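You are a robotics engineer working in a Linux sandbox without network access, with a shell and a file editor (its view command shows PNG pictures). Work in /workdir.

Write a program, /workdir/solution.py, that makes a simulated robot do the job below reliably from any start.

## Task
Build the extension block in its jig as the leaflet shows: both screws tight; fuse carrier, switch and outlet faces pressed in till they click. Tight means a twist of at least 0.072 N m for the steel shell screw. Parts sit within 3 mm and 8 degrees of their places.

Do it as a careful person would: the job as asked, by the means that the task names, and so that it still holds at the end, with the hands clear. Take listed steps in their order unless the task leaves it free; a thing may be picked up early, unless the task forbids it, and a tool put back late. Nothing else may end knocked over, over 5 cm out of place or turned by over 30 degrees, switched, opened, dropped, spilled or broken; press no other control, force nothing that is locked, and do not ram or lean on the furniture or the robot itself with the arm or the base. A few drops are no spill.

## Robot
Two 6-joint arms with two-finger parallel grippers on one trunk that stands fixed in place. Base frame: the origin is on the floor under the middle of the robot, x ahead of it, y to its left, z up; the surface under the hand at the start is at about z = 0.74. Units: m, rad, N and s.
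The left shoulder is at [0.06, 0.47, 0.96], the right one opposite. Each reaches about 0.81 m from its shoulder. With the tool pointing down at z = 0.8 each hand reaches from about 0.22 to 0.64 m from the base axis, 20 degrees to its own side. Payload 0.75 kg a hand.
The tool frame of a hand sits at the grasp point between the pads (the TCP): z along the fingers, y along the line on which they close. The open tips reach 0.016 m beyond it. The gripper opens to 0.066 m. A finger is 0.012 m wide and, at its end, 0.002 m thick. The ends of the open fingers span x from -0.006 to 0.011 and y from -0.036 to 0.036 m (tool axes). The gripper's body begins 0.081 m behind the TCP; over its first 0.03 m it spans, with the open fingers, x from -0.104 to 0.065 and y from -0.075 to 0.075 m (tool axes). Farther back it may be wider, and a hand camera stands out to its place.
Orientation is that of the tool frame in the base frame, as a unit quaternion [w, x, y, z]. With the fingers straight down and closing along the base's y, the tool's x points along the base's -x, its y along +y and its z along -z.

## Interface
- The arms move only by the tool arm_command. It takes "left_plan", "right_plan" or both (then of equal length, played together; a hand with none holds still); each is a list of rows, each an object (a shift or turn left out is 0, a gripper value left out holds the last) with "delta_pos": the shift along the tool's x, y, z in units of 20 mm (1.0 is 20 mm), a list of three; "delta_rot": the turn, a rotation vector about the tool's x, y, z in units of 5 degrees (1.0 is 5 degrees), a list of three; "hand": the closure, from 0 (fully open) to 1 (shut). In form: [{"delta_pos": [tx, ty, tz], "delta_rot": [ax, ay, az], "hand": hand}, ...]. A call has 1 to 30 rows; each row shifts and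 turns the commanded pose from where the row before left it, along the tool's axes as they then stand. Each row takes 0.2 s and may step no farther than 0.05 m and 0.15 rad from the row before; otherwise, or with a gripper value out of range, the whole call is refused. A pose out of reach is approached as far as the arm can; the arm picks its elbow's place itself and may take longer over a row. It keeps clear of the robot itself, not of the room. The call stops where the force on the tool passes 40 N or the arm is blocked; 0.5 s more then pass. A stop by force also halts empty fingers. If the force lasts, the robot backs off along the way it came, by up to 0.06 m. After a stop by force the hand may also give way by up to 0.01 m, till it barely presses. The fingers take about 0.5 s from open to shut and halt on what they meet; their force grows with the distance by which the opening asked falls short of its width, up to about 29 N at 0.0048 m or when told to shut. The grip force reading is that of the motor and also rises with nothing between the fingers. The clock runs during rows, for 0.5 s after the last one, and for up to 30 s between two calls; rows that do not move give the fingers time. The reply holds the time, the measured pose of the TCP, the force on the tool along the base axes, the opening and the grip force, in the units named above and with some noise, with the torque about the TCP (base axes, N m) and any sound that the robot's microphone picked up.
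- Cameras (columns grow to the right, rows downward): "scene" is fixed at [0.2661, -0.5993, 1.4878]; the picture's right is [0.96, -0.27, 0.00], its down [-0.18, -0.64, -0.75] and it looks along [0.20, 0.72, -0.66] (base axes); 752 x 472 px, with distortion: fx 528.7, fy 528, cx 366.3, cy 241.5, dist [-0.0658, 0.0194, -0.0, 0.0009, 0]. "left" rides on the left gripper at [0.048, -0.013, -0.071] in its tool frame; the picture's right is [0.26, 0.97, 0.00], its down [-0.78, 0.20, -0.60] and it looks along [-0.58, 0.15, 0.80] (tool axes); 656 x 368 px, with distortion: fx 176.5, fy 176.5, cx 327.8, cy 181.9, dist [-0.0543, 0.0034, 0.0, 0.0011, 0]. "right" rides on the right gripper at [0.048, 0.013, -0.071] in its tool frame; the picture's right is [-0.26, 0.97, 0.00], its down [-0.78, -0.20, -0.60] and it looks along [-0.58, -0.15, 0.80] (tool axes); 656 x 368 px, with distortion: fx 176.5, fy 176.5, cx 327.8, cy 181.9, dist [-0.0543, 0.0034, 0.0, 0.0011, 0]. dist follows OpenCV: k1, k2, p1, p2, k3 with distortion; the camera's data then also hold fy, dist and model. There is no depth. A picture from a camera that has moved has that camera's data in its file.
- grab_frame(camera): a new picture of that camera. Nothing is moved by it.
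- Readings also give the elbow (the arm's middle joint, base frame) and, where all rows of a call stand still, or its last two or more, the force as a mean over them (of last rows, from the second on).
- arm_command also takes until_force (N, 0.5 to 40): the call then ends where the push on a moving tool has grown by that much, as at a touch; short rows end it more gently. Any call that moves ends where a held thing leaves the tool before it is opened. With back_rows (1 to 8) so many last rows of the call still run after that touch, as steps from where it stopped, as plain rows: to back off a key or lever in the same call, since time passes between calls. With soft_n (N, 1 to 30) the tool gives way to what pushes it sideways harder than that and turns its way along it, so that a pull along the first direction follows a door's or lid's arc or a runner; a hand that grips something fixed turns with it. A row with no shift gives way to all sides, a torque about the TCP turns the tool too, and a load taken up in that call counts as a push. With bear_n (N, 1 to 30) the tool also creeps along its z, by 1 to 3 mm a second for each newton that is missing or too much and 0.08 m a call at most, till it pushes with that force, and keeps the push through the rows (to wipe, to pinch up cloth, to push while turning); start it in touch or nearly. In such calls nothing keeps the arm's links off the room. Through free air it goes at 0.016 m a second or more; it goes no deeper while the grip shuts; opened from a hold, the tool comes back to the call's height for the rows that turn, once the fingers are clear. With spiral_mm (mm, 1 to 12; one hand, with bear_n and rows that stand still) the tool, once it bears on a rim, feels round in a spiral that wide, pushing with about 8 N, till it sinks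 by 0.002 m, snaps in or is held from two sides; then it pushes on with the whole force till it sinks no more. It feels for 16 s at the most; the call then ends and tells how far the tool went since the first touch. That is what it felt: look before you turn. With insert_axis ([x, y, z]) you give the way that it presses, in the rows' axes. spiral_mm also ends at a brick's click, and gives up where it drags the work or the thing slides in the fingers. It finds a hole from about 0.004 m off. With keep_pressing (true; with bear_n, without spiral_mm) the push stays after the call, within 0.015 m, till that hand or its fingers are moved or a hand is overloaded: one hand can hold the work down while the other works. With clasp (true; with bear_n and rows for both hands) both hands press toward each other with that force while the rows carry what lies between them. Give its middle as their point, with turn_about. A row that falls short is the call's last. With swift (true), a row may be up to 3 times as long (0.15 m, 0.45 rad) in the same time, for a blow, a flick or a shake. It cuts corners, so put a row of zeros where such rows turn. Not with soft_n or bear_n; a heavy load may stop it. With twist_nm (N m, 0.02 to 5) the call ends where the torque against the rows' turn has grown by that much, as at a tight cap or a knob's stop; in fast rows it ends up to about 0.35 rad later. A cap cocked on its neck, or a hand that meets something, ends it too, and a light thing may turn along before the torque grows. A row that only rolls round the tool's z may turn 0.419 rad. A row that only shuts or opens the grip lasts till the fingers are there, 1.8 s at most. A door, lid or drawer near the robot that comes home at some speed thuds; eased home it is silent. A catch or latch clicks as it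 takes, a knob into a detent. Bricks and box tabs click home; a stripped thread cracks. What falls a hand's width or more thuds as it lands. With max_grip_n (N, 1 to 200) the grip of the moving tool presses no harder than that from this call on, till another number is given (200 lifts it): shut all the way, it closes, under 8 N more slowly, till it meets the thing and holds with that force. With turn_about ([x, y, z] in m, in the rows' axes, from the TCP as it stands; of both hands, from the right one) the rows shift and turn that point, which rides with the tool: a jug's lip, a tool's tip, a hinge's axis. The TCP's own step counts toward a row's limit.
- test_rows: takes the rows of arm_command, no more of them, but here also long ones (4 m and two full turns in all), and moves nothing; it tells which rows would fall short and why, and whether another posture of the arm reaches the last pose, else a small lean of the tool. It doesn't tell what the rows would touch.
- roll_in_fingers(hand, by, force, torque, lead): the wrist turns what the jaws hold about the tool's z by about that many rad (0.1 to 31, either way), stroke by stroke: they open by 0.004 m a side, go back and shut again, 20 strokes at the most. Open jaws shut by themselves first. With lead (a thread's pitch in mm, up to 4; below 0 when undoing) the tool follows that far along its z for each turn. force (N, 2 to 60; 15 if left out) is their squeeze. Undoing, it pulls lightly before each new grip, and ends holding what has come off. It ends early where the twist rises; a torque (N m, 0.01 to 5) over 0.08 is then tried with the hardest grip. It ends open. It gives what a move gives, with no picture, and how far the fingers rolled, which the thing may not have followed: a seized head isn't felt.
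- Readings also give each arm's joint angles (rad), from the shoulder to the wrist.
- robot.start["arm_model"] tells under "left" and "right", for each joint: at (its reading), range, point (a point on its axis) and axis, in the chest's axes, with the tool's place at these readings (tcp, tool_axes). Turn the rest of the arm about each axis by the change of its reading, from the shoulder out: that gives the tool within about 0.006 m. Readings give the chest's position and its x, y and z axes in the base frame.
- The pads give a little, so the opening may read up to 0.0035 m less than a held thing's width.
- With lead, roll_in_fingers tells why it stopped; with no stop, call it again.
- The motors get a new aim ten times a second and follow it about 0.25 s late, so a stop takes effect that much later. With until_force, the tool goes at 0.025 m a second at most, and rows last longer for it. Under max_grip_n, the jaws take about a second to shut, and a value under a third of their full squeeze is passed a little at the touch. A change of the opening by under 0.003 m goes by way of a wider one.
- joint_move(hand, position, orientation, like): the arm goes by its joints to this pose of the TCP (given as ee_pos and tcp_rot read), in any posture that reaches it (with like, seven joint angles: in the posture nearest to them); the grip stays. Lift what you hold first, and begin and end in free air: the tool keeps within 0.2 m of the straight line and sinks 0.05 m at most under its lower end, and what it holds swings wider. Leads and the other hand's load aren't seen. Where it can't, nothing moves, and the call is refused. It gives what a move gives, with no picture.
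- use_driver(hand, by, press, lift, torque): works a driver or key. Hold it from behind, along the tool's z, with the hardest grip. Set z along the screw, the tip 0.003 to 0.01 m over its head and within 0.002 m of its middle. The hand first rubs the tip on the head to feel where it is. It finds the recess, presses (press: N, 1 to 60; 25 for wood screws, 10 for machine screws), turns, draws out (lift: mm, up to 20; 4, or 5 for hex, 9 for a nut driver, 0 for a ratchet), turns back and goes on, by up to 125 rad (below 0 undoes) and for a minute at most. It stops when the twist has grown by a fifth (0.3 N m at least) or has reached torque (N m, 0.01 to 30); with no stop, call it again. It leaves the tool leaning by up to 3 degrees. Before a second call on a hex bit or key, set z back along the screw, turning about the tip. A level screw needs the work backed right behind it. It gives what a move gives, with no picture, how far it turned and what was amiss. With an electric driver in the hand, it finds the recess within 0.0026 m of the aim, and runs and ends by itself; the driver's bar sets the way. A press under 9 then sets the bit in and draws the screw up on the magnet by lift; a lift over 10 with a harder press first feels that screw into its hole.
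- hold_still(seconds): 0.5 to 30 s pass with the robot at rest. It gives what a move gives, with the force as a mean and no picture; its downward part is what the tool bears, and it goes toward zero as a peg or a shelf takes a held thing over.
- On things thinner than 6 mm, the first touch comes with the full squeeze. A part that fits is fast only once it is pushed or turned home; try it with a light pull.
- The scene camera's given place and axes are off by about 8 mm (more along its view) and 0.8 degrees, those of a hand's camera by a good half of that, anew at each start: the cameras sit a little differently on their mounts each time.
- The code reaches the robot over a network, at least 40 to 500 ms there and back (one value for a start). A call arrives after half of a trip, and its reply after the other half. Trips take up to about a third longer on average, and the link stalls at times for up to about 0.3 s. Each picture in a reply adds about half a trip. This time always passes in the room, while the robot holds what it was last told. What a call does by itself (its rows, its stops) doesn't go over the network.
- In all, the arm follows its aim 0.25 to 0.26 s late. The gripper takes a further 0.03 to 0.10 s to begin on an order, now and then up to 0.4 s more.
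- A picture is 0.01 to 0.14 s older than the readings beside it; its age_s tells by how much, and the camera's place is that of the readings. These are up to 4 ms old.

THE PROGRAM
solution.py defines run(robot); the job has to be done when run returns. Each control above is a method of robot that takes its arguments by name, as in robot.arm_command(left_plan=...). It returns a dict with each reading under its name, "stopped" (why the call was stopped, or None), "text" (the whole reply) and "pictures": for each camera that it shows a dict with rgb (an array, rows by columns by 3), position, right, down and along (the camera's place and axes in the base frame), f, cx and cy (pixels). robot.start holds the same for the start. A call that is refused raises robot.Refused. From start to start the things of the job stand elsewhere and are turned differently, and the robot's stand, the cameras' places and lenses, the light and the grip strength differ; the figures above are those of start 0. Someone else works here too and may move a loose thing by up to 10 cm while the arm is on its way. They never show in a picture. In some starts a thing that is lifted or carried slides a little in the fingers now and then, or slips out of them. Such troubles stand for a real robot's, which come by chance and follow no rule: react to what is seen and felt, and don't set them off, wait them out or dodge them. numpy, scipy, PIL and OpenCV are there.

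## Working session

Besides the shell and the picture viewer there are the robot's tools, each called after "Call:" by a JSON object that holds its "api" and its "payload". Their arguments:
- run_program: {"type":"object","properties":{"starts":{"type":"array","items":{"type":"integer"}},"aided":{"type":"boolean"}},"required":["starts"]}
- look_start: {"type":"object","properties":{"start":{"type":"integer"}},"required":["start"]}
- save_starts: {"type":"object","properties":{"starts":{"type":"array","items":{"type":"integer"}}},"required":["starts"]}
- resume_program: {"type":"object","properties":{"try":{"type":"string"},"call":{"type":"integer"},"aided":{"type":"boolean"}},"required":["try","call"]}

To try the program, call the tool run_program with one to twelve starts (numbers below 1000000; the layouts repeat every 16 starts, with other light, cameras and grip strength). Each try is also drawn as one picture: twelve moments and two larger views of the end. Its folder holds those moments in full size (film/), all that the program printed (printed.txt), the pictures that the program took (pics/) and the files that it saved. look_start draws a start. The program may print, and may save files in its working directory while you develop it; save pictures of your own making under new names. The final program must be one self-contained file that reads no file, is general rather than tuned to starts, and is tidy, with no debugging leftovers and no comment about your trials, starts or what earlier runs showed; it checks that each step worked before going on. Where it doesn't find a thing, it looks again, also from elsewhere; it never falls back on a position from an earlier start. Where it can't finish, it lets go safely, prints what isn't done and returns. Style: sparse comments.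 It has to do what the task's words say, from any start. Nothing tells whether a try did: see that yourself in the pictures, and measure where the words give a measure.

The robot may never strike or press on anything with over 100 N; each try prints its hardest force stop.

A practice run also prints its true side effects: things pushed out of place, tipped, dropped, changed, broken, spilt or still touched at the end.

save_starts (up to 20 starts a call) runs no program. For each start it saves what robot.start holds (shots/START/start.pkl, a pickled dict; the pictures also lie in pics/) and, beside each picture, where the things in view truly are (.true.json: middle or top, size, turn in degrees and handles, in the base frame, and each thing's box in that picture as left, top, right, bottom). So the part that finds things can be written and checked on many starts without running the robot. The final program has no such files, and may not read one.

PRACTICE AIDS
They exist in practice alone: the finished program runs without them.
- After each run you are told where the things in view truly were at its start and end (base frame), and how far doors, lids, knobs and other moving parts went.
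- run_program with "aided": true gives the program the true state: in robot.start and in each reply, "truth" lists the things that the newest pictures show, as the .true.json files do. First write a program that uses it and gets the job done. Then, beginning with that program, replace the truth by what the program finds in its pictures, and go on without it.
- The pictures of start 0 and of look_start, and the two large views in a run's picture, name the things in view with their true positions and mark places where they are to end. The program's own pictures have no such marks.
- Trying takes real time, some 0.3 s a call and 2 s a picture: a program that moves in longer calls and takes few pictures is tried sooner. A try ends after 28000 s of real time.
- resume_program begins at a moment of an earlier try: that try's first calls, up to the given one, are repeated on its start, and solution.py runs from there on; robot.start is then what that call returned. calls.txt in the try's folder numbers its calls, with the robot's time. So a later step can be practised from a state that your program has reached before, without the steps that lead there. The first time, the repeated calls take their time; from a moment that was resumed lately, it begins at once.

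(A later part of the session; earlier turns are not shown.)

```bash
cd /workdir; awk -F'[][ ]' '$2>=640 && $2<=760' runs/030_start16/log.txt | grep -v "  lower" | cut -c1-200; cat src/85_screws.py
```

```text
[641 1310s c82]    >> arm_command  heard: pop
[641 1310s c82]    felt [-0.4 -0.1  0. ]
[642 1312s c82]    landed [4.3, 2.4, 1.8, -0.4] true z -3 c [5, 2, 2] t 2
[643 1312s c82]    look 0.69 204 [-0.3  0.3 -0.1 -0.5  0.8 -0.5]
[643 1312s c82]   held upper shell 0.59 [ 0.  -0.1  2.  -0.1  0.7  0. ] err [-0.  0. -2.] tilt 1/2 yaw -90/-90.0
[643 1312s c82]   seats [ 0. -0.] at [4.0, 1.9, -0.3, -0.5] true z -3 c [5, 2, 2] t 2
[644 1315s c82]    peck [0.4, 0.3, -4.0, -0.0] -> [2.6, 0.5, -0.2, -0.0] miss [0.9, -1.0, -1.4, -0.1] -887.81 true z -2 c [4, 0, 2] t 2
[645 1318s c82]    peck [0.4, 0.3, -4.0, -0.0] -> [0.6, 1.4, -0.7, -0.0] miss [1.1, -0.3, -1.4, -0.1] -886.88 true z -3 c [1, 1, 1] t 2
[646 1321s c82]    peck [0.4, 0.3, -4.0, 0.1] -> [0.1, 0.8, -2.9, 0.1] miss [0.8, 0.1, -1.4, -0.2] -887.16 true z -5 c [1, 0, -1] t 2
[647 1322s c82]    sink 0 [-0.3, 0.8, -5.6, 0.1] true z -5 c [1, 0, -4] t 1
[647 1322s c82] IN upper shell [-0.3, 0.8, -5.6, 0.1] true z -5 c [1, 0, -4] t 1
[648 1324s c82]    press 2 [0.2, 0.9, -6.7, 0.1] true z -5 c [1, 0, -5] t 1 False
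[649 1325s c82]    press 4 [0.2, 0.9, -6.8, 0.1] true z -5 c [0, 0, -5] t 1 False
[653 1330s c82]    look 0.61 228 [ -0.6   1.5  -0.8   2.6 -10.1   0.5]
[653 1330s c82] DONE upper shell true [ 1.  1. 23.] yaw 0 tilt 0 z [16, 30] 0.97 0.58 0.38 [-0.   0.1  0.1 -0.   4.9  0.2]
[653 1330s c82] SEATED upper shell true [ 1.  1. 23.] yaw 0 tilt 0 z [16, 30] True
[653 1330s c82] CHECKPOINT upper shell
[657 1335s c82]    look 0.69 251 [-1.1  1.4  0.6 -5.3 -2.7 -2.3]
[662 1343s c82]   top 4 [-0.3  0.5  1.9] true [28.  1. 18.] yaw -1 tilt 0 z [3, 33] False
[663 1344s c82]   top 7 [-0.2  0.5  1.8] true [28.  1. 18.] yaw -1 tilt 0 z [3, 33] False
[664 1345s c82]   top 10 [-0.2  0.6  1.8] true [28.  1. 18.] yaw -1 tilt 0 z [3, 33] False
[665 1346s c82]   top 14 [-0.1  0.6  1.7] true [28.  1. 18.] yaw -1 tilt 0 z [3, 33] False
[666 1347s c82]   top 18 [-0.1  0.6  1.7] true [28.  1. 18.] yaw -1 tilt 0 z [3, 33] False
[671 1353s c82]    look 0.73 222 [-1.   0.8  0.8 -6.1 -2.1 -0.9]
[676 1361s c82]    >> arm_command  heard: snap
[676 1361s c82]   top 4 [-0.7  0.3  2. ] true [56.  1. 19.] yaw 0 tilt 0 z [3, 35] True
[677 1363s c82] plan screw 0.29
[677 1363s c82] pick screw left cost 0.29 0.08 tilt 7.5 q [-1.088  1.024  0.836  0.005  1.151 -0.036]
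[681 1368s c82]    look 0.44 323 [-0.4  1.1  0.7 -4.6 -1.1 -2.8]
[681 1368s c82]   refit screw 0.99 0.35 0.66 [ 1.1 -1.3 -0.  -0.2 -0.8  3.3] err [ 0.  0. -0.] tilt 0/0 yaw -90/-89.0
[686 1376s c82]   at [ 0.5  0.2  0.9  0.3 -0.1  1.3]
[687 1378s c82]   width 7.9 [ 1.1 -1.4  4.5 -8.1 -6.9  1.4]
[692 1388s c83]    look 0.67 271 [ 0.9  1.3 -0.   2.2 -1.2 -8.4]
[692 1388s c83] CHECKPOINT carried
[694 1392s c83]    peck [-4.3, -2.5, 11.0, 0.0] -> [-4.0, -2.4, 10.8, -0.1] miss [0.3, 0.1, -0.1, -0.1] -793.66 true z 14 c [-3, -1, 14] t 1
[695 1395s c83]    peck [-4.3, -2.5, 9.0, 0.0] -> [-3.4, -1.7, 8.6, -0.1] miss [1.0, 0.7, -0.3, -0.2] -793.94 true z 12 c [-1, 0, 12] t 1
[696 1398s c83]    peck [-4.3, -2.5, 2.0, 0.0] -> [-4.7, -3.2, 1.3, -0.1] miss [0.7, 0.2, -0.3, -0.2] -793.99 true z 4 c [-3, -2, 4] t 1
[700 1402s c83]    felt [-1.6 -2.3 -0.4  0. ]
[700 1402s c83]    landed [-4.0, -3.7, -3.1, 0.0] true z 0 c [-2, -2, 0] t 1
[701 1402s c83]    look 0.66 260 [-0.   0.  -0.1 -1.2  0.8  0.3]
[702 1404s c83]    sink 0 [-3.8, -5.0, -3.4, 0.1] true z 0 c [-2, -2, 0] t 2
[703 1406s c83]    sink 1 [-6.3, -3.5, -3.4, 0.2] true z 0 c [-4, 0, 0] t 2
[704 1408s c83]    sink 2 [-4.2, -6.4, -3.4, 0.3] true z 0 c [-2, -3, 0] t 2
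[705 1410s c83]    sink 3 [-3.3, -4.0, -3.5, 0.1] true z -1 c [-1, 0, 0] t 5
[706 1413s c83]    sink 4 [-7.1, -5.1, -3.7, 0.3] true z 0 c [-5, -2, 0] t 4
[707 1415s c83]    sink 5 [-3.1, -4.7, -4.0, 0.2] true z 0 c [-1, -2, 0] t 4
[708 1417s c83]    sink 6 [-5.0, -2.0, -3.9, 0.1] true z 0 c [-3, 2, 0] t 4
[709 1420s c83]    sink 7 [-4.9, -6.8, -3.8, 0.3] true z 0 c [-3, -3, 0] t 4
[710 1422s c83]    sink 8 [-2.9, -4.0, -4.1, 0.2] true z 0 c [-1, 0, 0] t 4
[711 1424s c83]    sink 9 [-5.8, -2.9, -4.1, 0.1] true z 0 c [-2, -1, 0] t 4
[712 1427s c83]    peck [-4.3, -2.5, 11.0, 0.0] -> [-4.3, -0.9, 8.4, 0.1] miss [0.0, 1.2, -1.3, 0.1] -794.33 true z 12 c [-1, 1, 13] t 4
[713 1430s c83]    peck [-4.3, -2.5, 9.0, 0.0] -> [-4.7, -3.0, 9.3, -0.1] miss [-0.3, 0.9, -1.1, 0.0] -794.08 true z 13 c [-1, -2, 13] t 4
[714 1433s c83]    peck [-4.3, -2.5, 2.0, 0.0] -> [-3.4, -3.5, 2.4, -0.0] miss [0.4, 0.2, -1.1, -0.0] -794.56 true z 6 c [0, -2, 7] t 4
[719 1438s c83]    felt [-1.8 -2.6 -1.4 -0.8 -0.1]
[719 1438s c83]    landed [-3.1, -3.9, -4.3, -0.2] true z 0 c [0, -1, 0] t 4
[720 1438s c83]    look 0.65 260 [ 1.5 -0.7 -0.3 -0.9  8.9 -0.5]
[721 1440s c83]    sink 0 [-2.3, -6.0, -4.5, -0.2] true z 0 c [0, -3, 0] t 4
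[722 1442s c83]    sink 1 [-4.7, -4.5, -4.5, -0.4] true z -1 c [-2, 0, 0] t 6
[723 1444s c83]    sink 2 [-2.4, -5.5, -4.7, -0.1] true z 0 c [0, -2, 0] t 5
[724 1447s c83]    sink 3 [-1.2, -4.3, -7.3, -0.3] true z -3 c [2, -1, -2] t 4
[724 1447s c83] IN screw [-1.2, -4.3, -7.3, -0.3] true z -3 c [2, -1, -2] t 4
[725 1448s c83]    press 1 [-1.8, -2.9, -11.8, -0.3] true z -8 c [1, 0, -7] t 5 False
[726 1450s c83]    press 3 [-1.5, -2.4, -16.4, -0.4] true z -11 c [1, 0, -11] t 0 False
[730 1455s c83]    look 0.64 282 [ 0.2  0.1 -0.1  1.4 -0.2  0.2]
[730 1455s c83] DONE screw true [-100.    1.   29.] yaw 121 tilt 0 z [19, 39] 0.63 0.15 0.44 [-0.   0.4  0.2 -0.3  0.2  0. ]
[733 1464s c83]    look 0.6 426 [ 1.6  1.1 -1.5 -2.7 11.1 -2.3]
[735 1469s c83]    look 0.69 538 [ 1.6  2.1  0.4 -3.7  6.9 -7.7]
[737 1472s c83]    look 0.62 374 [  1.7   2.5  -1.  -10.7   8.2  -5.9]
[737 1472s c84]   find screw (0.69, 0.19, 0.48) err [-0.  0.  2.] tilt 0/0 yaw 65/32.0
[739 1476s c84]    look 0.56 590 [ 2.5  2.1 -0.6 -2.4 12.2 -9. ]
[742 1487s c84]    look 0.68 408 [ 1.8  1.2 -0.5  2.4 10.4 -5.6]
[744 1491s c84]    look 0.59 284 [ 2.   1.1  0.1  3.2  2.9 -2.5]
[744 1491s c85]   find screw (0.59, 0.16, 0.42) err [-0. -0.  6.] tilt 180/0 yaw 92/32.0
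[744 1491s c85] SEATED screw true [-100.    1.   29.] yaw 121 tilt 0 z [19, 39] False
[744 1491s c85] TROUBLE the screw is not in its seat
[746 1496s c85]    look 0.64 372 [ 1.6  0.3  0.   3.5  1.6 -6.7]
[748 1501s c85]    look 0.64 462 [ 1.3 -0.6 -0.5 -3.7  5.8 -1.5]
[750 1505s c85]    look 0.56 437 [ 1.2  0.9 -1.6 -1.4 11.2 -4.7]
[750 1505s c86]   find screw (0.68, 0.18, 0.47) err [-0.  0.  5.] tilt 0/0 yaw 157/32.0
[752 1509s c86]    look 0.58 565 [ 2.3  2.6 -0.6 -4.4 12.1 -7.8]
[755 1519s c86]    look 0.68 308 [ 2.  -0.1 -1.1 12.4  2.9 -5.1]
[757 1522s c86]    look 0.65 300 [ 2.4  0.8 -0.1  2.9  3.  -6.1]
[757 1522s c87]   find screw (0.63, 0.18, 0.46) err [-2. -1.  7.] tilt 180/0 yaw 91/32.0
[759 1527s c88]    look 0.63 483 [ 2.9  3.1 -1.9 -6.5 12.6 -5.7]


# ---------------------------------------------------------------- turning the screws in with the fingers

HEAD_WIDTH, HEAD_HEIGHT = .009, .0032
STRADDLE, HOVER, STROKE = .016, .0013, 1.8


class Turning:
    """Fingers on either side of a screw's head; angles count from the middle of the wrist's range."""

    def __init__(self, arm, centre):
        self.arm, self.centre, self.miss = arm, centre, np.zeros(3)
        self.axes = min((downward(yaw) for yaw in np.arange(0, 360, 5) * DEG),
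                        key=lambda R: abs(inverse(arm.side, pose(R, centre + .016 * Z))[5]))

    def tool(self, angle, height):
        R = self.axes @ rot(Z * angle)
        return pose(R, self.centre + Z * height - self.miss - R @ TIPS)

    def angle(self):
        return yaw_of(self.axes.T @ forward(self.arm.side, self.arm.goal)[:3, :3])

    def tips(self):
        return apply(self.arm.T, TIPS) - self.centre

    def path(self, angle, *heights):
        """Rolls to the angle at the first height, then goes on to the others."""
        angles = np.linspace(self.angle(), angle, 2 + int(abs(angle - self.angle()) / .33))
        poses = [self.tool(a, heights[0]) for a in angles] + [self.tool(angle, h) for h in heights[1:]]
        return [inverse(self.arm.side, self.arm.without_waist(T)) for T in poses]

    def grip(self, tolerance):
        """Rolls the open fingers back and shuts them; tells whether they hold the head."""
        for _ in range(5):
            self.arm.play(self.path(-STROKE, .005, .004, .003, .002, HOVER), swift=True)
            off = self.tips() - HOVER * Z
            self.miss += np.clip(off, -.003, .003) * .7
            note('   regrip', (off * 1e3).round(1))  #D
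            if -.0009 < off[2] < tolerance and norm(off) < .003:
                break
        self.arm.shut(HEAD_WIDTH, rows=4)
        return self.arm.holds(.002)

    def stroke(self, tolerance=.0007):
        """Turns the head by one stroke of the wrist, with the hardest grip."""
        for _ in range(3):
            held = self.grip(tolerance)
            if held:
                self.arm.play(self.path(STROKE, HOVER), force=-1.5 * Z, swift=True)
                note('  turn', 'w', self.arm.width * 1e3, 'tq', self.arm.reply[self.arm.side + '_torque'][2], (self.tips() * 1e3).round(1), DEV.robot.rel(self.part))  #D
            self.arm.stay(3, opening=STRADDLE, force=-2 * Z)
            if held:
                return
        raise Lost('the fingers do not find the screw')

    def head_is_down(self):
        """Feels the head's height with the shut fingertips."""
        arm = self.arm
        arm.play(self.path(0, .003, .007, .012))
        arm.stay(3, opening=0)
        arm.trim()
        arm.move(self.tool(0, .008), step=.002, fine=True)
        down = arm.feel_down(.008) and self.tips()[2] < HEAD_HEIGHT + .0018
        note('  head', self.tips()[2] * 1e3, down)  #D
        arm.move(self.tool(0, .012), step=.003, fine=True)
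        arm.stay(3, opening=STRADDLE)
        return down


class Screwing(Assembly):
    def straddle(self, screw):
        """Brings the open fingers down around the head, until they touch the upper shell."""
        centre = apply(self.jig @ screw.seat, .016 * Z)
        turning = Turning(self.nearest_arm(centre), centre)
        turning.part = screw  #D
        arm = turning.arm
        self.go(arm, inverse(arm.side, turning.tool(0, .028)), STRADDLE, .012)
        self.take_bearings(arm, True)
        self.lower(arm, turning.tool(0, .004))
        if not arm.feel_down(.008) or abs(turning.tips()[2]) > .0028:
            raise Trouble('the fingers did not get around the screw')
        note('straddle', (turning.tips() * 1e3).round(1))  #D
        turning.centre = centre + Z * turning.tips()[2]
        return turning

    def roll_in(self, screw):
        """Rolls the screw in until its head is down, and on until the hardest grip slips on it."""
        turning = self.straddle(screw)
        for _ in range(7):
            turning.stroke(.0018)
        for _ in range(3):
            for _ in range(4):
                turning.stroke()
            if turning.head_is_down():
                break
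        else:
            raise Trouble('the screw does not go down')
        for _ in range(2):
            turning.stroke()
        note('TIGHT', DEV.robot.rel(screw))  #D
        self.rise(turning.arm, .03)
        screw.T = self.jig @ screw.seat

    def screw_in(self, seat):
        for _ in range(4):
            screw = next(part for part in self.parts if part.seat is seat)
            try:
                return self.roll_in(screw)
            except Trouble as trouble:
                note('TROUBLE', trouble)  #D
                self.free_hands()
                if not self.looks_seated(screw, self.look(self.nearest_arm(screw.centre), True)):
                    screw.seat = None
                    self.find(screw)
                    self.install(SCREW, seat)
        raise Trouble('a screw could not be turned in')
```

```bash
cd /workdir; cat src/80_assembly.py; for s in 16 18 19 21 25 26 27 30 33; do grep -E "DONE screw|SEATED screw" runs/030_start$s/log.txt | sed "s/^/$s /" | cut -c1-130; done
```

```text
# ---------------------------------------------------------------- putting the parts in

UP = np.array([0, 0, 1, 0])
RUN_UP = np.array([0, 0, .005, .008, 0, .015])
TOUCH = .004
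SEARCHES, SCREW_SEARCHES = ((10, 1, 1), (14, 1.5, -1), (18, 2, 1)), ((6, 1.7, 1), (6, 2.6, 1))
TIPS = np.array([.0028, 0, .016])
PRESSES = {SWITCH: (4, 6, 8, 11, 14, 18), FUSE: (4, 6, 8, 11, 14, 18), FACE: (3, 6, 9)}


class Fitting:
    """A held part at its seat. A place is x, y, z and yaw of its foot, from the middle of the seat's rim."""

    def __init__(self, arm, home):
        self.arm, self.part, self.kind = arm, arm.part, arm.part.kind
        self.rim = shifted(home, Z * self.kind.depth)
        self.miss, self.tried = np.zeros(4), []
        above = self.rim @ at(z=12) @ self.part.grip
        for _ in range(3):
            if abs(inverse(arm.side, above)[0] - arm.q[0]) > .0025:
                arm.settle()
                arm.move(above, step=.002)
        arm.settle()
        self.axes = (inv(self.rim) @ arm.T)[:2, :2]
        self.sides = np.sign(self.joints(-UP * TOUCH) - self.joints(UP * .005))

    def place(self, read=None):
        T = forward(self.arm.side, inverse(self.arm.side, self.arm.read_pose if read is None else read) + self.arm.offset)
        return gap(np.eye(4), inv(self.rim) @ T @ inv(self.part.grip))[[0, 1, 2, 5]]

    def tool(self, place):
        place = place - self.miss
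        return self.rim @ pose(rot(Z * place[3]), place[:3]) @ self.part.grip

    def joints(self, place):
        return inverse(self.arm.side, self.arm.without_waist(self.tool(place)))

    def peck(self, place, learn=(.7, .7, 0, .7)):
        """Lifts the part and lets it down again, each joint coming from the same side, so that the miss repeats."""
        arm = self.arm
        top = forward(arm.side, arm.goal)
        top[2, 3] = max(top[2, 3] + .005, self.tool(UP * .004)[2, 3])
        up = arm.line(top, step=.0051, fine=True)
        down = [self.joints(place + UP * height) for height in np.linspace(.009, 0, 5)]
        if arm.play(up + up[-1:] + [down[0] - self.sides * RUN_UP] * 2 + down):
            raise Trouble(f'the {self.kind.name} ran into something')
        landed = self.place()
        self.miss += np.clip(landed - place, [-.004] * 3 + [-.03], [.004] * 3 + [.03]) * learn
        note('   peck', f4(place), '->', f4(landed), 'miss', f4(self.miss), self.arm.q[0] * 1e3, tz(self))  #D
        return landed

    def snapped(self):
        return self.arm.clicked and self.kind in PRESSES

    def land(self, side):
        """Learns how the pecks miss, and lets the part down beside its seat until it stands."""
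        aside = self.kind.aside * [1, side, 0, 0]
        if self.kind is SCREW:
            aside[:2] = aside[0] * unit(self.axes[:, 0])
        self.miss = np.zeros(4)
        for height in .011, .009:
            self.peck(aside + UP * height, learn=(.75, .75, .5, .75))
        for _ in range(4):
            if norm((self.peck(aside + UP * .002) - aside)[:2]) < .0014 or self.snapped():
                break
        if not self.arm.feel_down(.008 + self.kind.depth):
            raise Trouble(f'the {self.kind.name} found no rim')
        if self.kind.long:
            self.arm.stay(2, force=-3 * Z)
        note('   landed', f4(self.place()), tz(self))  #D

    def edge_in(self):
        """A strip is led in by its ribs, but one end stays on a stop; it is edged along until that end drops."""
        arm = self.arm
        entry = here = self.place()
        for step in range(1, 7):
            if here[2] < max(-.0052, min(entry[2] - .0022, -.0042)) or abs(here[1]) > .0028:
                break
            aside = entry[1] if here[2] < -.0015 else .0009 * (-1) ** step
            spot = np.array([entry[0] - .0013 * step, aside, here[2], entry[3]])
            arm.move(self.tool(spot + UP * .002), self.tool(spot), step=.0015, fine=True)
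            arm.move(self.tool(spot - UP * .002), step=.001, force=-3.5 * Z, fine=True)
            here = self.place()
            note('   edge', f4(here), tz(self))  #D
        return here[2] < max(-.0045, min(entry[2] - .0022, -.002)) and abs(here[1]) < .003

    def possible_seats(self, doubt):
        return RANDOM.standard_t(5, (700, 2)) * doubt * (.0007, .0004) @ self.axes.T

    def foot_odds(self, view, seats):
        """For each possible seat, how clearly the picture shows a screw's foot where it would then have to be."""
        feet = apply(self.rim, np.c_[self.place()[:2] - seats, np.zeros(len(seats))])[:, None]
        eye = view.T[:3, 3] - self.rim[:3, 3]
        arc = np.array([level(np.arctan2(eye[1], eye[0]) + angle) for angle in np.linspace(-1.1, 1.1, 9)])
        inner, outer = (sample(view.channel('log'), view.project(feet + arc * radius)) for radius in (.0013, .0029))
        contrast = np.maximum(outer - inner, 0)
        return np.exp(5 * (contrast / (contrast + .08)).mean(1))

    def seek(self, pecks, seats, odds):
        """Pecks wherever the seat is likeliest, given the misses so far; a peck slides a little outward on the rim."""
        out = (level(self.arm.q[0]) @ self.rim[:3, :3])[:2]
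        reach = np.array([out / .55, out[::-1] * [-1, 1] / .32]).T / MM

        def cover(spots):
            return np.exp(-.5 * norm((seats - spots[..., None, :]) @ reach) ** 2)

        covers, touch, dips = cover(seats), TOUCH - .001 * (self.kind is SCREW), int(self.kind is SCREW)
        note('  seats', (odds @ seats / odds.sum() * 1e3).round(1), 'at', f4(self.place()), tz(self))  #D
        for read in self.tried:
            odds *= 1 - .5 * cover(self.place(read)[:2] - out * .0005)
        for k in range(pecks):
            spot = seats[np.argmax(covers @ odds)] + out * .0005
            landed = self.peck(np.r_[spot, -touch, RANDOM.normal() * .002 * (k > 1)])
            if (landed[2] < -.0012 or self.snapped()) and self.sink():
                return True
            dips += landed[2] < -.0012
            if landed[2] > .0015 or dips > 1:
                return False
            odds *= 1 - .85 * cover(landed[:2] - out * .0005)
            self.tried.append(self.arm.read_pose)

    def sink(self):
        """Lets a part that has found its seat slide down; where it hangs, it is eased up and tried a little aside."""
        arm, way = self.arm, self.kind.depth - self.kind.catch
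        entry, last, hangs = self.place(), 0, 0
        while True:
            here = self.place()
            astray = norm((here - entry)[:2]) > .004 or hangs > 8
            if astray or self.snapped() or here[2] < -max(.75 * way, way - .0012):
                return self.snapped() or not astray
            if self.kind is SCREW and hangs > 1 and not -.0065 < here[2] < -.0026:
                return here[2] < -.0065
            if here[2] < last - .001:
                arm.move(self.tool(here - UP * TOUCH), step=.002, fine=True)
            else:
                hangs += 1
                aside = np.r_[level(2.4 * hangs)[:2] * .0012, 0, RANDOM.normal() * .012 * self.kind.long]
                spot = entry + aside + UP * (here[2] - entry[2])
                arm.move(self.tool(spot + UP * .0015), self.tool(spot - UP * .003), step=.0015, fine=True)
            last = min(here[2], last)
            note('   sink', hangs, f4(self.place()), tz(self))  #D

    def press(self):
        """Pushes harder and harder, until it clicks."""
        arm, start = self.arm, self.arm.T
        for force in PRESSES.get(self.kind, (2, 4) if self.kind.long else (1, 3)):
            if not arm.clicked:
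                arm.relax()
                arm.move(shifted(start, Z * (arm.T[2, 3] - start[2, 3] - .002)), step=.001, force=-Z * force, fine=True)
                note('   press', force, f4(self.place()), tz(self), arm.clicked)  #D


class Assembly(Board):
    def fetch(self, part, seat):
        """Picks the part up for its seat; one that lies badly for that is first set down handier."""
        plan = self.plan_seating(part, seat)
        if part.grip is not None and plan.cost < np.inf:
            return plan
        for _ in range(3):
            note('plan', part.kind.name, plan.cost)  #D
            if plan.cost < {SCREW: 5, STRIP: np.inf}.get(part.kind, 2.5):
                break
            rest = self.plan_rest(part, [seat])
            if rest.cost == np.inf:
                break
            now, part.T = part.T, self.jig @ rest.goal
            after, part.T = self.plan_seating(part, seat), now
            note('  rest', rest.cost, after.cost)  #D
            if plan.cost < after.cost + 1.5 + .3 * rest.cost + 2 * (part.kind is SCREW) and plan.cost < np.inf:
                break
            self.shift(rest)
            plan = self.plan_seating(part, seat)
        self.pick(plan)
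        return plan

    def dropped_in(self, fitting, view):
        """Whether the landed part has met its seat already; if not, it is now known to stand on the rim."""
        arm, kind, here, rim = fitting.arm, fitting.kind, fitting.place(), fitting.rim[2, 3]
        if fitting.snapped() or kind is SCREW and here[2] < -.003:
            return True
        if kind is SCREW:
            arm.holds_at(shifted(view.tool @ inv(arm.part.grip), -here[2] * Z))
            return False
        found = on_rim = self.see_held(arm, view, rim)
        if here[2] < (-.0014 if kind.long else -.0025) and norm(here[:2]) < .004:
            sunk = self.see_held(arm, view, rim + np.clip(here[2], -kind.depth, kind.catch - kind.depth))
            if norm(gap(fitting.rim, sunk.T)[:2]) < .0025:
                found = best_of([on_rim, sunk])
        arm.holds_at(found.T)
        return found is not on_rim

    def put_in(self, part, seat):
        """Takes a part to its seat and lets it slide in, down to the floor or the catch."""
        plan = self.fetch(part, seat)
        arm, kind = plan.arm, part.kind
        self.carry(arm, plan.goal, kind.depth + .014)
        checkpoint(self, 'carried')  #D
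        fitting, arm.clicked = Fitting(arm, self.jig @ plan.goal), False
        for pecks, doubt, side in SCREW_SEARCHES if kind is SCREW else SEARCHES:
            fitting.land(side)
            self.check_hold(arm)
            if kind is STRIP:
                if fitting.edge_in():
                    return fitting
                fitting.peck(UP * .011, learn=0)
                arm.holds_at(self.see_held(arm, self.look(arm, True)).T)
                continue
            view = self.look(arm, True, True)
            if self.dropped_in(fitting, view):
                if fitting.sink():
                    return fitting
                continue
            if part.T[2, 2] < np.cos(9 * DEG):
                break
            seats = fitting.possible_seats(doubt)
            if fitting.seek(pecks, seats, fitting.foot_odds(view, seats) if kind is SCREW else np.ones(len(seats))):
                return fitting
            if kind is SCREW and fitting.place()[2] < -.001:
                break
        raise Trouble(f'the {kind.name} does not go in')

    def press_top(self, part):
        """Presses on a part in its seat with the shut fingertips; tells whether it clicked."""
        top, obstacles = apply(part.T, part.kind.high * Z), self.obstacles(part)
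        poses = [pose(R, top - R @ TIPS) for yaw in range(0, 360, 15) for pitch in (0, 10, 20, 30)
                 for R in [downward(yaw * DEG, pitch * DEG)]]
        options = sorted(((awkwardness(arm.side, T) + .1 * norm(inverse(arm.side, T) - arm.q), arm, T)
                          for arm in self.arms.values() for T in poses), key=lambda option: option[0])
        _, arm, T = min(options[:20], key=lambda option: option[0] + self.crowding(
            option[1], shifted(option[2], .006 * Z), 0, obstacles, (0,))[0])
        self.go(arm, arm.raised(inverse(arm.side, T), T[2, 3] + .03), 0, .012)
        self.take_bearings(arm, True)
        arm.clicked = False
        self.lower(arm, shifted(T, .005 * Z))
        for force in 4, 7, 10, 14, 18:
            if not arm.clicked:
                arm.move(T, step=.001, force=-Z * force, fine=True)
                note('  top', force, (gap(T, arm.T)[:3] * 1e3).round(1), DEV.robot.rel(part), arm.clicked)  #D
        self.rise(arm, .03)
        return arm.clicked

    def press_again(self):
        """Each part that is in has clicked once more than it has popped; if the count is short, one is loose."""
        parts = [part for part in self.parts if part.kind in PRESSES and part.seat is not None]
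        for part in parts:
            if sum(arm.clicks for arm in self.arms.values()) < len(parts):
                with contextlib.suppress(Trouble):
                    self.press_top(part)

    def seat_pose(self, kind, seat):
        return self.jig @ shifted(seat, Z * kind.catch * (kind is SCREW))

    def looks_seated(self, part, view):
        """Whether the picture, or failing that a closer search, shows the part in its seat."""
        kind, T = part.kind, part.T
        found = self.weigh(kind, T, True, [view], (1, 1, 1, .5, .5, 1))
        note('DONE', kind.name, DEV.robot.rel(part), found.worth, found.score, found.colour, (gap(T, found.T) * 1e3).round(1))  #D
        picture(view, [(kind.shape, found.T)], 'done')  #D
        if found.worth > kind.sure - .2:
            return True
        found = self.examine(part, part.centre, True)[0]
        return bool(found) and any(norm(step[:3]) < .003 and norm(step[3:]) < 16 * DEG
                                   for twin in kind.twins for step in [gap(T @ twin, found.T)])

    def fit_part(self, part, seat):
        fitting = self.put_in(part, seat)
        arm, kind = fitting.arm, part.kind
        note('IN', kind.name, f4(fitting.place()), tz(fitting))  #D
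        fitting.press()
        if kind in (SWITCH, FUSE) and not arm.clicked:
            raise Trouble(f'the {kind.name} does not click')
        self.let_go(arm, push=2.5 * (kind in PRESSES))
        self.rise(arm, .03)
        part.T, part.seat = self.seat_pose(kind, seat), seat
        seated = arm.clicked or self.press_top(part) if kind in PRESSES else self.looks_seated(part, self.look(arm, True))
        note('SEATED', kind.name, DEV.robot.rel(part), seated)  #D
        if not seated:
            raise Lost(f'the {kind.name} is not in its seat')

    def install(self, kind, seat):
        tried = []
        for attempt in range(8):
            part = min((part for part in self.parts if part.kind is kind and part.seat is None),
                       key=lambda part: min(self.plan_seating(part, seat).cost, 6) + 3 * tried.count(part)
                       + norm(part.centre - (self.jig @ seat)[:3, 3]) - 99 * (part.grip is not None))
            tried.append(part)
            try:
                self.fit_part(part, seat)
                checkpoint(self, kind.name)  #D
                return part
            except Trouble as trouble:
                part.seat = None
                if kind is STRIP and any(arm.part and arm.holds() for arm in self.arms.values()):
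                    note('TROUBLE', trouble)  #D
                    self.rise(next(arm for arm in self.arms.values() if arm.part), .03)
                    continue
                self.recover(part, trouble)
                if attempt in (2, 5):
                    self.review(self.parts)
        raise Trouble(f'the {kind.name} could not be put in')
16 [730 1455s c83] DONE screw true [-100.    1.   29.] yaw 121 tilt 0 z [19, 39] 0.63 0.15 0.44 [-0.   0.4  0.2 -0.3  0.2  0. ]
16 [744 1491s c85] SEATED screw true [-100.    1.   29.] yaw 121 tilt 0 z [19, 39] False
18 [534 952s c50] DONE screw true [-100.   -0.   29.] yaw -87 tilt 0 z [19, 39] 0.76 0.35 0.33 [ 0.  -1.2 -0.6  1.  -0.4  0.2]
18 [534 952s c50] SEATED screw true [-100.   -0.   29.] yaw -87 tilt 0 z [19, 39] True
18 [567 1008s c51] DONE screw true [79. -0. 29.] yaw -58 tilt 0 z [19, 39] 0.83 0.42 0.35 [-0.2 -0.5  0.  -0.  -0.3 -0.2]
18 [567 1008s c51] SEATED screw true [79. -0. 29.] yaw -58 tilt 0 z [19, 39] True
19 [549 949s c42] DONE screw true [-100.   -0.   29.] yaw 7 tilt 0 z [19, 39] 0.74 0.31 0.37 [ 0.3  0.5  0.  -0.1 -0.   0.1]
19 [549 949s c42] SEATED screw true [-100.   -0.   29.] yaw 7 tilt 0 z [19, 39] True
19 [581 1000s c43] DONE screw true [79. -0. 29.] yaw 91 tilt 0 z [19, 39] 0.97 0.51 0.42 [-0.1  0.  -0.   0.  -0.1 -0.1]
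19 [581 1000s c43] SEATED screw true [79. -0. 29.] yaw 91 tilt 0 z [19, 39] True
21 [559 949s c36] DONE screw true [-100.    0.   29.] yaw 176 tilt 0 z [19, 39] 0.99 0.48 0.49 [-0.2 -0.9 -0.4  0.7 -0.4  0.2]
21 [559 949s c36] SEATED screw true [-100.    0.   29.] yaw 176 tilt 0 z [19, 39] True
21 [697 1189s c41] DONE screw true [79.  0. 29.] yaw 222 tilt 0 z [19, 39] 0.88 0.42 0.42 [-0.5  0.6 -0.5 -3.1 -2.3 -0.2]
21 [697 1189s c41] SEATED screw true [79.  0. 29.] yaw 222 tilt 0 z [19, 39] True
25 [578 1062s c69] DONE screw true [-100.   -0.   29.] yaw -27 tilt 0 z [19, 39] 0.83 0.36 0.43 [ 0.3 -0.7 -0.2  1.4 -0.3 -0. ]
25 [578 1062s c69] SEATED screw true [-100.   -0.   29.] yaw -27 tilt 0 z [19, 39] True
26 [614 1245s c62] DONE screw true [-100.    1.   29.] yaw -49 tilt 0 z [19, 39] 0.85 0.33 0.5 [-0.4 -0.4 -0.3 -0.2  0.  -0.2]
26 [614 1245s c62] SEATED screw true [-100.    1.   29.] yaw -49 tilt 0 z [19, 39] True
26 [647 1304s c63] DONE screw true [79. -0. 29.] yaw 66 tilt 0 z [19, 39] 0.87 0.41 0.42 [ 0.2 -0.9 -0.4  0.   0.1 -0. ]
26 [647 1304s c63] SEATED screw true [79. -0. 29.] yaw 66 tilt 0 z [19, 39] True
27 [757 1342s c63] DONE screw true [-100.    1.   29.] yaw -88 tilt 0 z [19, 39] 0.63 0.14 0.45 [-0.2  0.1  0.  -0.2 -0.2  0.1]
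27 [771 1379s c65] SEATED screw true [-100.    1.   29.] yaw -88 tilt 0 z [19, 39] True
27 [941 1706s c86] DONE screw true [79. -0. 29.] yaw -45 tilt 0 z [19, 39] 0.94 0.4 0.53 [ 0.1  0.2  0.2 -0.4 -0.8 -0.2]
27 [941 1706s c86] SEATED screw true [79. -0. 29.] yaw -45 tilt 0 z [19, 39] True
30 [468 925s c42] DONE screw true [-100.    0.   29.] yaw 184 tilt 0 z [19, 39] 0.95 0.39 0.57 [-0.2  0.7  0.3  0.  -0.1  0. ]
30 [468 925s c42] SEATED screw true [-100.    0.   29.] yaw 184 tilt 0 z [19, 39] True
30 [501 982s c43] DONE screw true [79.  0. 29.] yaw 131 tilt 0 z [19, 39] 0.62 0.19 0.37 [-0.1 -0.7 -0.3  0.4  0.3 -0. ]
30 [515 1021s c45] SEATED screw true [79.  0. 29.] yaw 131 tilt 0 z [19, 39] False
30 [558 1105s c47] DONE screw true [79.  1. 29.] yaw 178 tilt 0 z [19, 39] 0.71 0.32 0.32 [-0.1 -0.9 -0.3  1.  -1.4  0.1]
30 [558 1105s c47] SEATED screw true [79.  1. 29.] yaw 178 tilt 0 z [19, 39] True
33 [542 1010s c39] DONE screw true [-100.    1.   29.] yaw -53 tilt 0 z [19, 39] 0.84 0.35 0.45 [ 0.4 -0.7  0.   1.3  0.1 -0.2]
33 [542 1010s c39] SEATED screw true [-100.    1.   29.] yaw -53 tilt 0 z [19, 39] True
33 [572 1056s c39] DONE screw true [79. -0. 29.] yaw -76 tilt 0 z [19, 39] 0.92 0.43 0.46 [-0.2 -0.2  0.   0.  -0.4 -0.1]
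33 [572 1056s c39] SEATED screw true [79. -0. 29.] yaw -76 tilt 0 z [19, 39] True
```

```bash
cd /workdir; sed -n 135,400p src/55_finding.py
```

```text
    def resting(self, kind, R, spots):
        """The heights of a part's middle at which it touches the board or the bench."""
        rims = np.vstack([fill(*zip(solid.min(0), solid.max(0)), 14 if kind.size < .1 else 30) for solid in
                          kind.shape.solids]) * MM if kind is not SCREW else kind.shape.corners
        points = (rims - kind.middle) @ np.swapaxes(R, -1, -2) + (spots * [1, 1, 0])[..., None, :]
        ground = self.jig[2, 3] - BOARD_THICKNESS * MM * (inside_board(apply(inv(self.jig), points)) < .0025)
        return (ground - points[..., 2]).max(-1)

    def guesses(self, kind, views, spot, loose):
        """Poses near the spot that fill the space of the kind's colour, found by random climbing."""
        cell = np.clip(kind.size / 50, .0015, .004)
        reach = .62 * kind.size + .014
        low = np.r_[spot[:2] - reach, self.jig[2, 3] - .013]
        shape = (np.array([2 * reach, 2 * reach, .08 if loose else .058]) / cell).astype(int)
        cells = low + cell * np.moveaxis(np.indices(shape), 0, -1)
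        volume = presence(kind, views, cells.reshape(shape[0], -1, 3)).reshape(shape)
        probes = np.vstack([kind.inner, kind.outer])
        weights = np.r_[np.full(len(kind.inner), 1 / len(kind.inner)), np.full(len(kind.outer), -1 / len(kind.outer))]

        def rate(R, p):
            rest = self.resting(kind, R, p)
            p[..., 2] = np.maximum(p[..., 2], rest) if loose else rest
            index = np.clip((probes @ np.swapaxes(R, -1, -2) + (p - low)[..., None, :]) / cell + .5, 0, shape - 1)
            return volume[tuple(np.moveaxis(index.astype(int), -1, 0))] @ weights

        def turns(vectors):
            return Rotation.from_rotvec(vectors.reshape(-1, 3)).as_matrix().reshape(*vectors.shape, 3)

        flats = flat_poses(kind)
        tips = flats + [np.eye(3)] * 2 + flats[1:] * loose
        sector = np.tile(np.arange(4), len(tips))
        tilting = np.repeat(np.arange(len(tips)) >= len(flats), 4)
        lean = np.c_[tilting, tilting, 0 * tilting][:, None] * min(.45, .025 / kind.size)
        size = (len(sector), 70, 3)
        R = (turns(RANDOM.normal(size=size) * lean)
             @ turns(Z * (sector[:, None, None] + RANDOM.random(size)[..., :1]) * np.pi / 2) @ np.repeat(tips, 4, 0)[:, None])
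        p = spot + RANDOM.normal(size=size) * (.003 + .06 * kind.size)
        for scale in np.geomspace(1, .1, 10):
            score = rate(R, p)
            pick = np.arange(len(R)), score.argmax(1)
            R, p, score = R[pick], p[pick], score[pick]
            noise = RANDOM.normal(size=(2, len(R), 24, 3)) * scale * (np.arange(24) > 0)[:, None]
            found = sorted(zip(score, tilting, R, p), key=lambda entry: .03 * entry[1] - entry[0])
            R = turns(noise[0] * (lean * .5 + Z * min(.35, .03 / kind.size))) @ R[:, None]
            p = p[:, None] + noise[1] * (.003 + .03 * kind.size)
        poses = []
        for score, tilted, R, p in found:
            T = pose(R, p - R @ kind.middle)
            if score > max(.7 * found[0][0], .05) and not any(
                    norm(gap(T, other @ twin)[3:]) < .25 and flat != tilted for other, flat in poses for twin in kind.twins):
                poses.append((T, not tilted))
        return poses[:8]

    def weigh(self, kind, T, flat, views, spread=None):
        """Fits a guess to the edges and rates it."""
        spread = spread or ((3, 3, .6, .3, .3, 8) if flat else (3, 3, 2, 8, 8, 8))
        found = fit([kind.shape], T, views, spread, (3, 2, 1.5), pivot=kind.middle)
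        found.colour, patch = agreement(kind, found.T, views)
        found.flat = flat
        found.worth = (found.score + .7 * found.colour + .3 * patch + .02 * np.round(found.T[2, 2])
                       + (.15 if kind is SCREW else .1) * flat)
        return found

    def flat_guesses(self, kind, views, spot):
        """For each way of lying flat near the spot, the poses whose edges match best."""
        for tip in flat_poses(kind):
            options = []
            for yaw in np.arange(0, 360 / (len(kind.twins) if abs(tip[2, 2]) > .9 else 1), min(15, .6 / kind.size)) * DEG:
                R, middles = rot(Z * yaw) @ tip, spot + lattice((9, 9, 0), 1.5)
                middles[:, 2] = self.resting(kind, R, middles)
                T = pose(R, spot - R @ kind.middle)
                match = edge_match(kind.shape, T, views, middles - spot, 1.2)
                options.append((match.max(), shifted(T, middles[match.argmax()] - spot)))
            options.sort(key=lambda option: -option[0])
            yield from [T for _, T in options[:3]]

    def leaning_guesses(self, kind, T):
        centre = apply(T, kind.middle)
        for angle, way in itertools.product((15, 32), np.arange(0, 360, 45) * DEG):
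            R = rot(level(way) * angle * DEG) @ T[:3, :3]
            yield pose(R, np.r_[centre[:2], max(centre[2], self.resting(kind, R, centre))] - R @ kind.middle)

    def identify(self, kind, views, spot, loose=False, misses=()):
        """The best pose for a part of the kind near the spot, or None; poses at which a grip has failed count less."""
        points = spot + lattice([kind.size * .4 / MM] * 2 + [0], kind.size * .4 / MM)
        sights = [view.sees(points).mean() ** 2 / norm(view.T[:3, 3] - spot) for view in views]
        views = [views[k] for k in np.argsort(sights)[::-1] if sights[k] > .1][:7]
        if len(views) < 2:
            return None

        def rate(T, flat):
            found = self.weigh(kind, T, flat, views if kind is SCREW else views[:4])
            found.worth -= .08 * sum(norm(apply(found.T, kind.middle) - miss) < .005 for miss in misses)
            return found

        best = best_of([rate(T, flat) for T, flat in self.guesses(kind, views, spot, loose)])
        if best and .35 < best.worth < 1.25 and kind is not UPPER:
            centre = apply(best.T, kind.middle)
            best = best_of([best] + [rate(T, True) for T in self.flat_guesses(kind, views[:3], centre)])
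            propped = loose or abs(inside_board(apply(inv(self.jig), centre))) < kind.size / 2
            for _ in range(2):
                if propped and best.worth < 1.12 and kind is not SCREW:
                    best = best_of([best] + [rate(T, False) for T in self.leaning_guesses(kind, best.T)])
        if best and self.walls().distances(apply(best.T, kind.middle[None])).min() > .004 + .1 * kind.size:
            return best

    def walls(self, parts=()):
        return Obstacles([b for b in self.furniture() if b.name in ('leaflet', 'neighbour')] + [p.block() for p in parts]
                         + [block(self.home, (-770, BENCH_END), (-400, 400), (-12, 40))])

    def screened(self, kind, views, others, spot=None):
        """The views without what could be taken for the kind, unless it lies under the spot."""
        solids = [solid for part in others for solid in part.solids() if part.kind is kind or kind in (SLEEVE, SCREW)]
        if kind in (UPPER, SLEEVE, SCREW):
            solids += [apply(self.jig, solid * MM) for solid in (slab(220, 56, 6, 0, 18), box(-100, 0, 10, 10, 0, 27),
                                                                 box(79, 0, 10, 10, 0, 27))]
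        solids += [apply(self.jig, LABEL * MM)] * (kind is SCREW)
        if spot is not None:
            solids = [solid for solid in solids if not ((solid.min(0) < spot) & (spot < solid.max(0)))[:2].all()]
        tall = [apply(frame, solid * MM) for frame, x, y in ((self.jig, 237, -107), (self.home, 334, 24))
                for solid in (box(x, y, 30, 30, 0, 58), box(x, y, 32, 32, 108, 208))]
        views = [masked(masked(view, solids), tall, True) for view in views]
        for view in views:
            view.board = inv(self.jig)
        return views

    def detect(self, kind, views, others, count, loose=False, margin=-12):
        """The likeliest parts of a kind in the views, the best first."""
        cell = 2 if kind is SCREW else 4
        xs, ys = (np.arange(low - margin, high + margin, cell) for low, high in AREA)
        ground = apply(self.home, np.stack([*np.meshgrid(xs, ys), np.zeros((len(ys), len(xs)))], -1) * MM)
        ground[..., 2] -= BOARD_THICKNESS * MM * (inside_board(apply(inv(self.jig), ground)) < 0)
        views, found = self.screened(kind, views, others), []
        heights = {SCREW: (.004, .017), UPPER: (.011, .022)}.get(kind, (.012,)) + (.025, .034) * loose
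        layers = [peaks(kind, presence(kind, views, ground + Z * h), cell * MM) for h in heights]
        score, layer = np.max(layers, 0), np.argmax(layers, 0)
        walls = self.walls(others)
        for _ in range(count + 10):
            peak = np.unravel_index(score.argmax(), score.shape)
            spot = ground[peak] + Z * heights[layer[peak]]
            if score[peak] < .05 or sum(f.worth > kind.sure for f in found) >= count or len(found) > count + 3:
                break
            score[norm(ground - ground[peak]) < .008 + .25 * kind.size] = 0
            best = self.identify(kind, views, spot, loose) if walls.distances(spot[None]).min() > -.002 else None
            if best:
                found.append(best)
            if best and best.worth > kind.sure - .25:
                views = [masked(view, Part(kind, best.T).solids()) for view in views]
                score[norm((ground - apply(best.T, kind.middle))[..., :2]) < .5 * kind.size] = 0
        return sorted(found, key=lambda f: -f.worth)

    def shell(self):
        return CLOSED if any(part.kind is UPPER and part.seat is not None for part in self.parts) else LOWER

    def look(self, arm, exact=False, again=False):
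        """A close picture, in which the board, or the shell alone, tells where the hand truly is."""
        view = arm.look()
        if arm.part:
            arm.part.T = view.tool @ inv(arm.part.grip)
        clear = [masked(view, [solid for part in self.parts if part.kind is not UPPER or part.seat is None
                               for solid in part.solids()])]
        shell, pivot, T = self.shell(), apply(inv(self.jig), apply(view.tool, .02 * Z)), self.jig
        exact = exact and len(shell.edges(T, clear[0]).points) > 150
        if not (exact and again):
            T = fit([MAT_SHAPE], T, clear, (2, 2, 1.2, .25, .25, .25), (8, 5), pivot=pivot).T
            found = fit([MAT_SHAPE, shell], T, clear, (1.5, 1.5, 1, .2, .2, .2), (4, 3, 2), pivot=pivot)
            T = found.T
        if exact:
            shifts = lattice((2, 2, 1) if again else (6, 6, 2), 1)
            T = shifted(T, shifts[(edge_match(shell, T, clear, shifts, 1., 200) - (norm(shifts) / .04) ** 2).argmax()])
            found = fit([shell], T, clear, (2, 2, 2, .6, .6, .6), (3, 2, 1.5, 1.5, 1.2), pivot=pivot)
            T = found.T
        arm.correct(wrap(inverse(arm.side, self.jig @ inv(T) @ view.tool) - view.read_q))
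        before = view.tool  #D
        arm.locate(view)
        note('   look', found.score, int(found.count), (gap(before, view.tool) * 1e3).round(1))  #D
        picture(view, [(MAT_SHAPE, self.jig), (shell, self.jig)], 'look')  #D
        return view

    def others(self, part):
        return [other for other in self.parts if other is not part]

    def inspect(self, spot, reach, distances):
        """Pictures of a spot's surroundings from three sides."""
        arm = self.nearest_arm(spot)
        points = np.r_[spot[:2], self.jig[2, 3] + .008] + lattice((reach, reach, 0), reach / 2)
        return [self.look(arm) for _ in self.tour(arm, points, 3, distances, .03)]

    def examine(self, part, spot, loose):
        """Identifies the part from close by; a doubtful fit gets more pictures."""
        kind, views = part.kind, []
        spot = np.r_[spot[:2], min(spot[2], self.jig[2, 3] + .025)]
        for _ in range(2):
            views += self.inspect(spot, 400 * kind.size + 8, (.12 + .3 * kind.size, .17 + .3 * kind.size))
            found = self.identify(kind, self.screened(kind, views, self.others(part), spot), spot, loose, part.misses)
            note('  find', kind.name, found and (found.worth, found.score, found.colour), found and DEV.robot.err(kind, found.T))  #D
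            [picture(view, [(kind.shape, found.T)], 'find') for view in views[-3:] if found]  #D
            if not found:
                break
            spot = apply(found.T, kind.middle)
            if not kind.sure - .35 < found.worth < kind.sure - .05:
                break
        return found, views

    def find(self, part, views=(), spots=None):
        """Looks for a part until close pictures confirm it: where it was, then around there, then everywhere."""
        kind, views, loose = part.kind, list(views), not views
        spots, tried, fits = [part.centre] if spots is None else spots, [], []
        for scope in 'near', 'wide', None:
            for spot in spots:
                found, close = self.examine(part, spot, loose)
                if found and found.worth > kind.sure - .13:
                    return part.place(found.T)
                views, tried, fits = views + close, tried + [spot], fits + [found] * bool(found)
            if scope == 'near':
                views += self.inspect(part.centre, 120, (.17, .28))
            elif fits and best_of(fits).worth > kind.sure - .25:
                break
            elif scope == 'wide':
                views = [self.look(arm) for arm in self.arms.values() for _ in self.tour_half(arm)]
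            spots = [apply(found.T, kind.middle) for found in self.detect(kind, views, self.others(part), 1, loose, 0)
                     if found.worth > kind.sure - .45] if scope else []
            spots = [spot for spot in spots if all(norm(spot - old) > .008 for old in tried)][:2 + (scope == 'wide')]
        if not fits or best_of(fits).worth < kind.sure - .35:
            raise Trouble(f'the {kind.name} was not found')
        part.place(best_of(fits).T)

    def take_stock(self):
        doubts = []
        for kind in FACE, FUSE, SWITCH, STRIP, UPPER, SLEEVE, SCREW:
            count = len(kind.seats)
            found = self.detect(kind, self.views, self.parts, count)
            spare = [apply(f.T, kind.middle) for f in found[count:count + 2]]
            for k in range(count):
                part = Part(kind, found[k].T if k < len(found) else self.jig @ at(*FREE_MIDDLE))
                self.parts.append(part)
                note('stock', kind.name, k < len(found) and (round(found[k].worth, 2), found[k].flat), DEV.robot.err(kind, part.T))  #D
                if k >= len(found) or found[k].worth < kind.sure or part.T[2, 2] < .99:
                    doubts.append((part, [part.centre] + spare))
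        for view in self.views:
            view.cache.clear()
        for part, spots in doubts:
            with contextlib.suppress(Trouble):
                self.find(part, self.views, spots)
        self.views = []

    def review(self, parts):
        """Looks whether the loose parts still lie where they did, and finds those that don't."""
        loose, views = [part for part in parts if part.seat is None], []
        for arm in self.arms.values():
            points = np.array([part.centre for part in loose if self.nearest_arm(part.centre) is arm])
            if len(points):
                views += [self.look(arm) for _ in self.tour(arm, points, min(1 + len(points) // 2, 3), (.18, .3), .04)]
        for part in loose:
            seen = agreement(part.kind, part.T, self.screened(part.kind, views, self.others(part), part.centre))[0]
            note('review', part.kind.name, seen, DEV.robot.err(part.kind, part.T))  #D
            if seen < .12:
                with contextlib.suppress(Trouble):
                    self.find(part)
```

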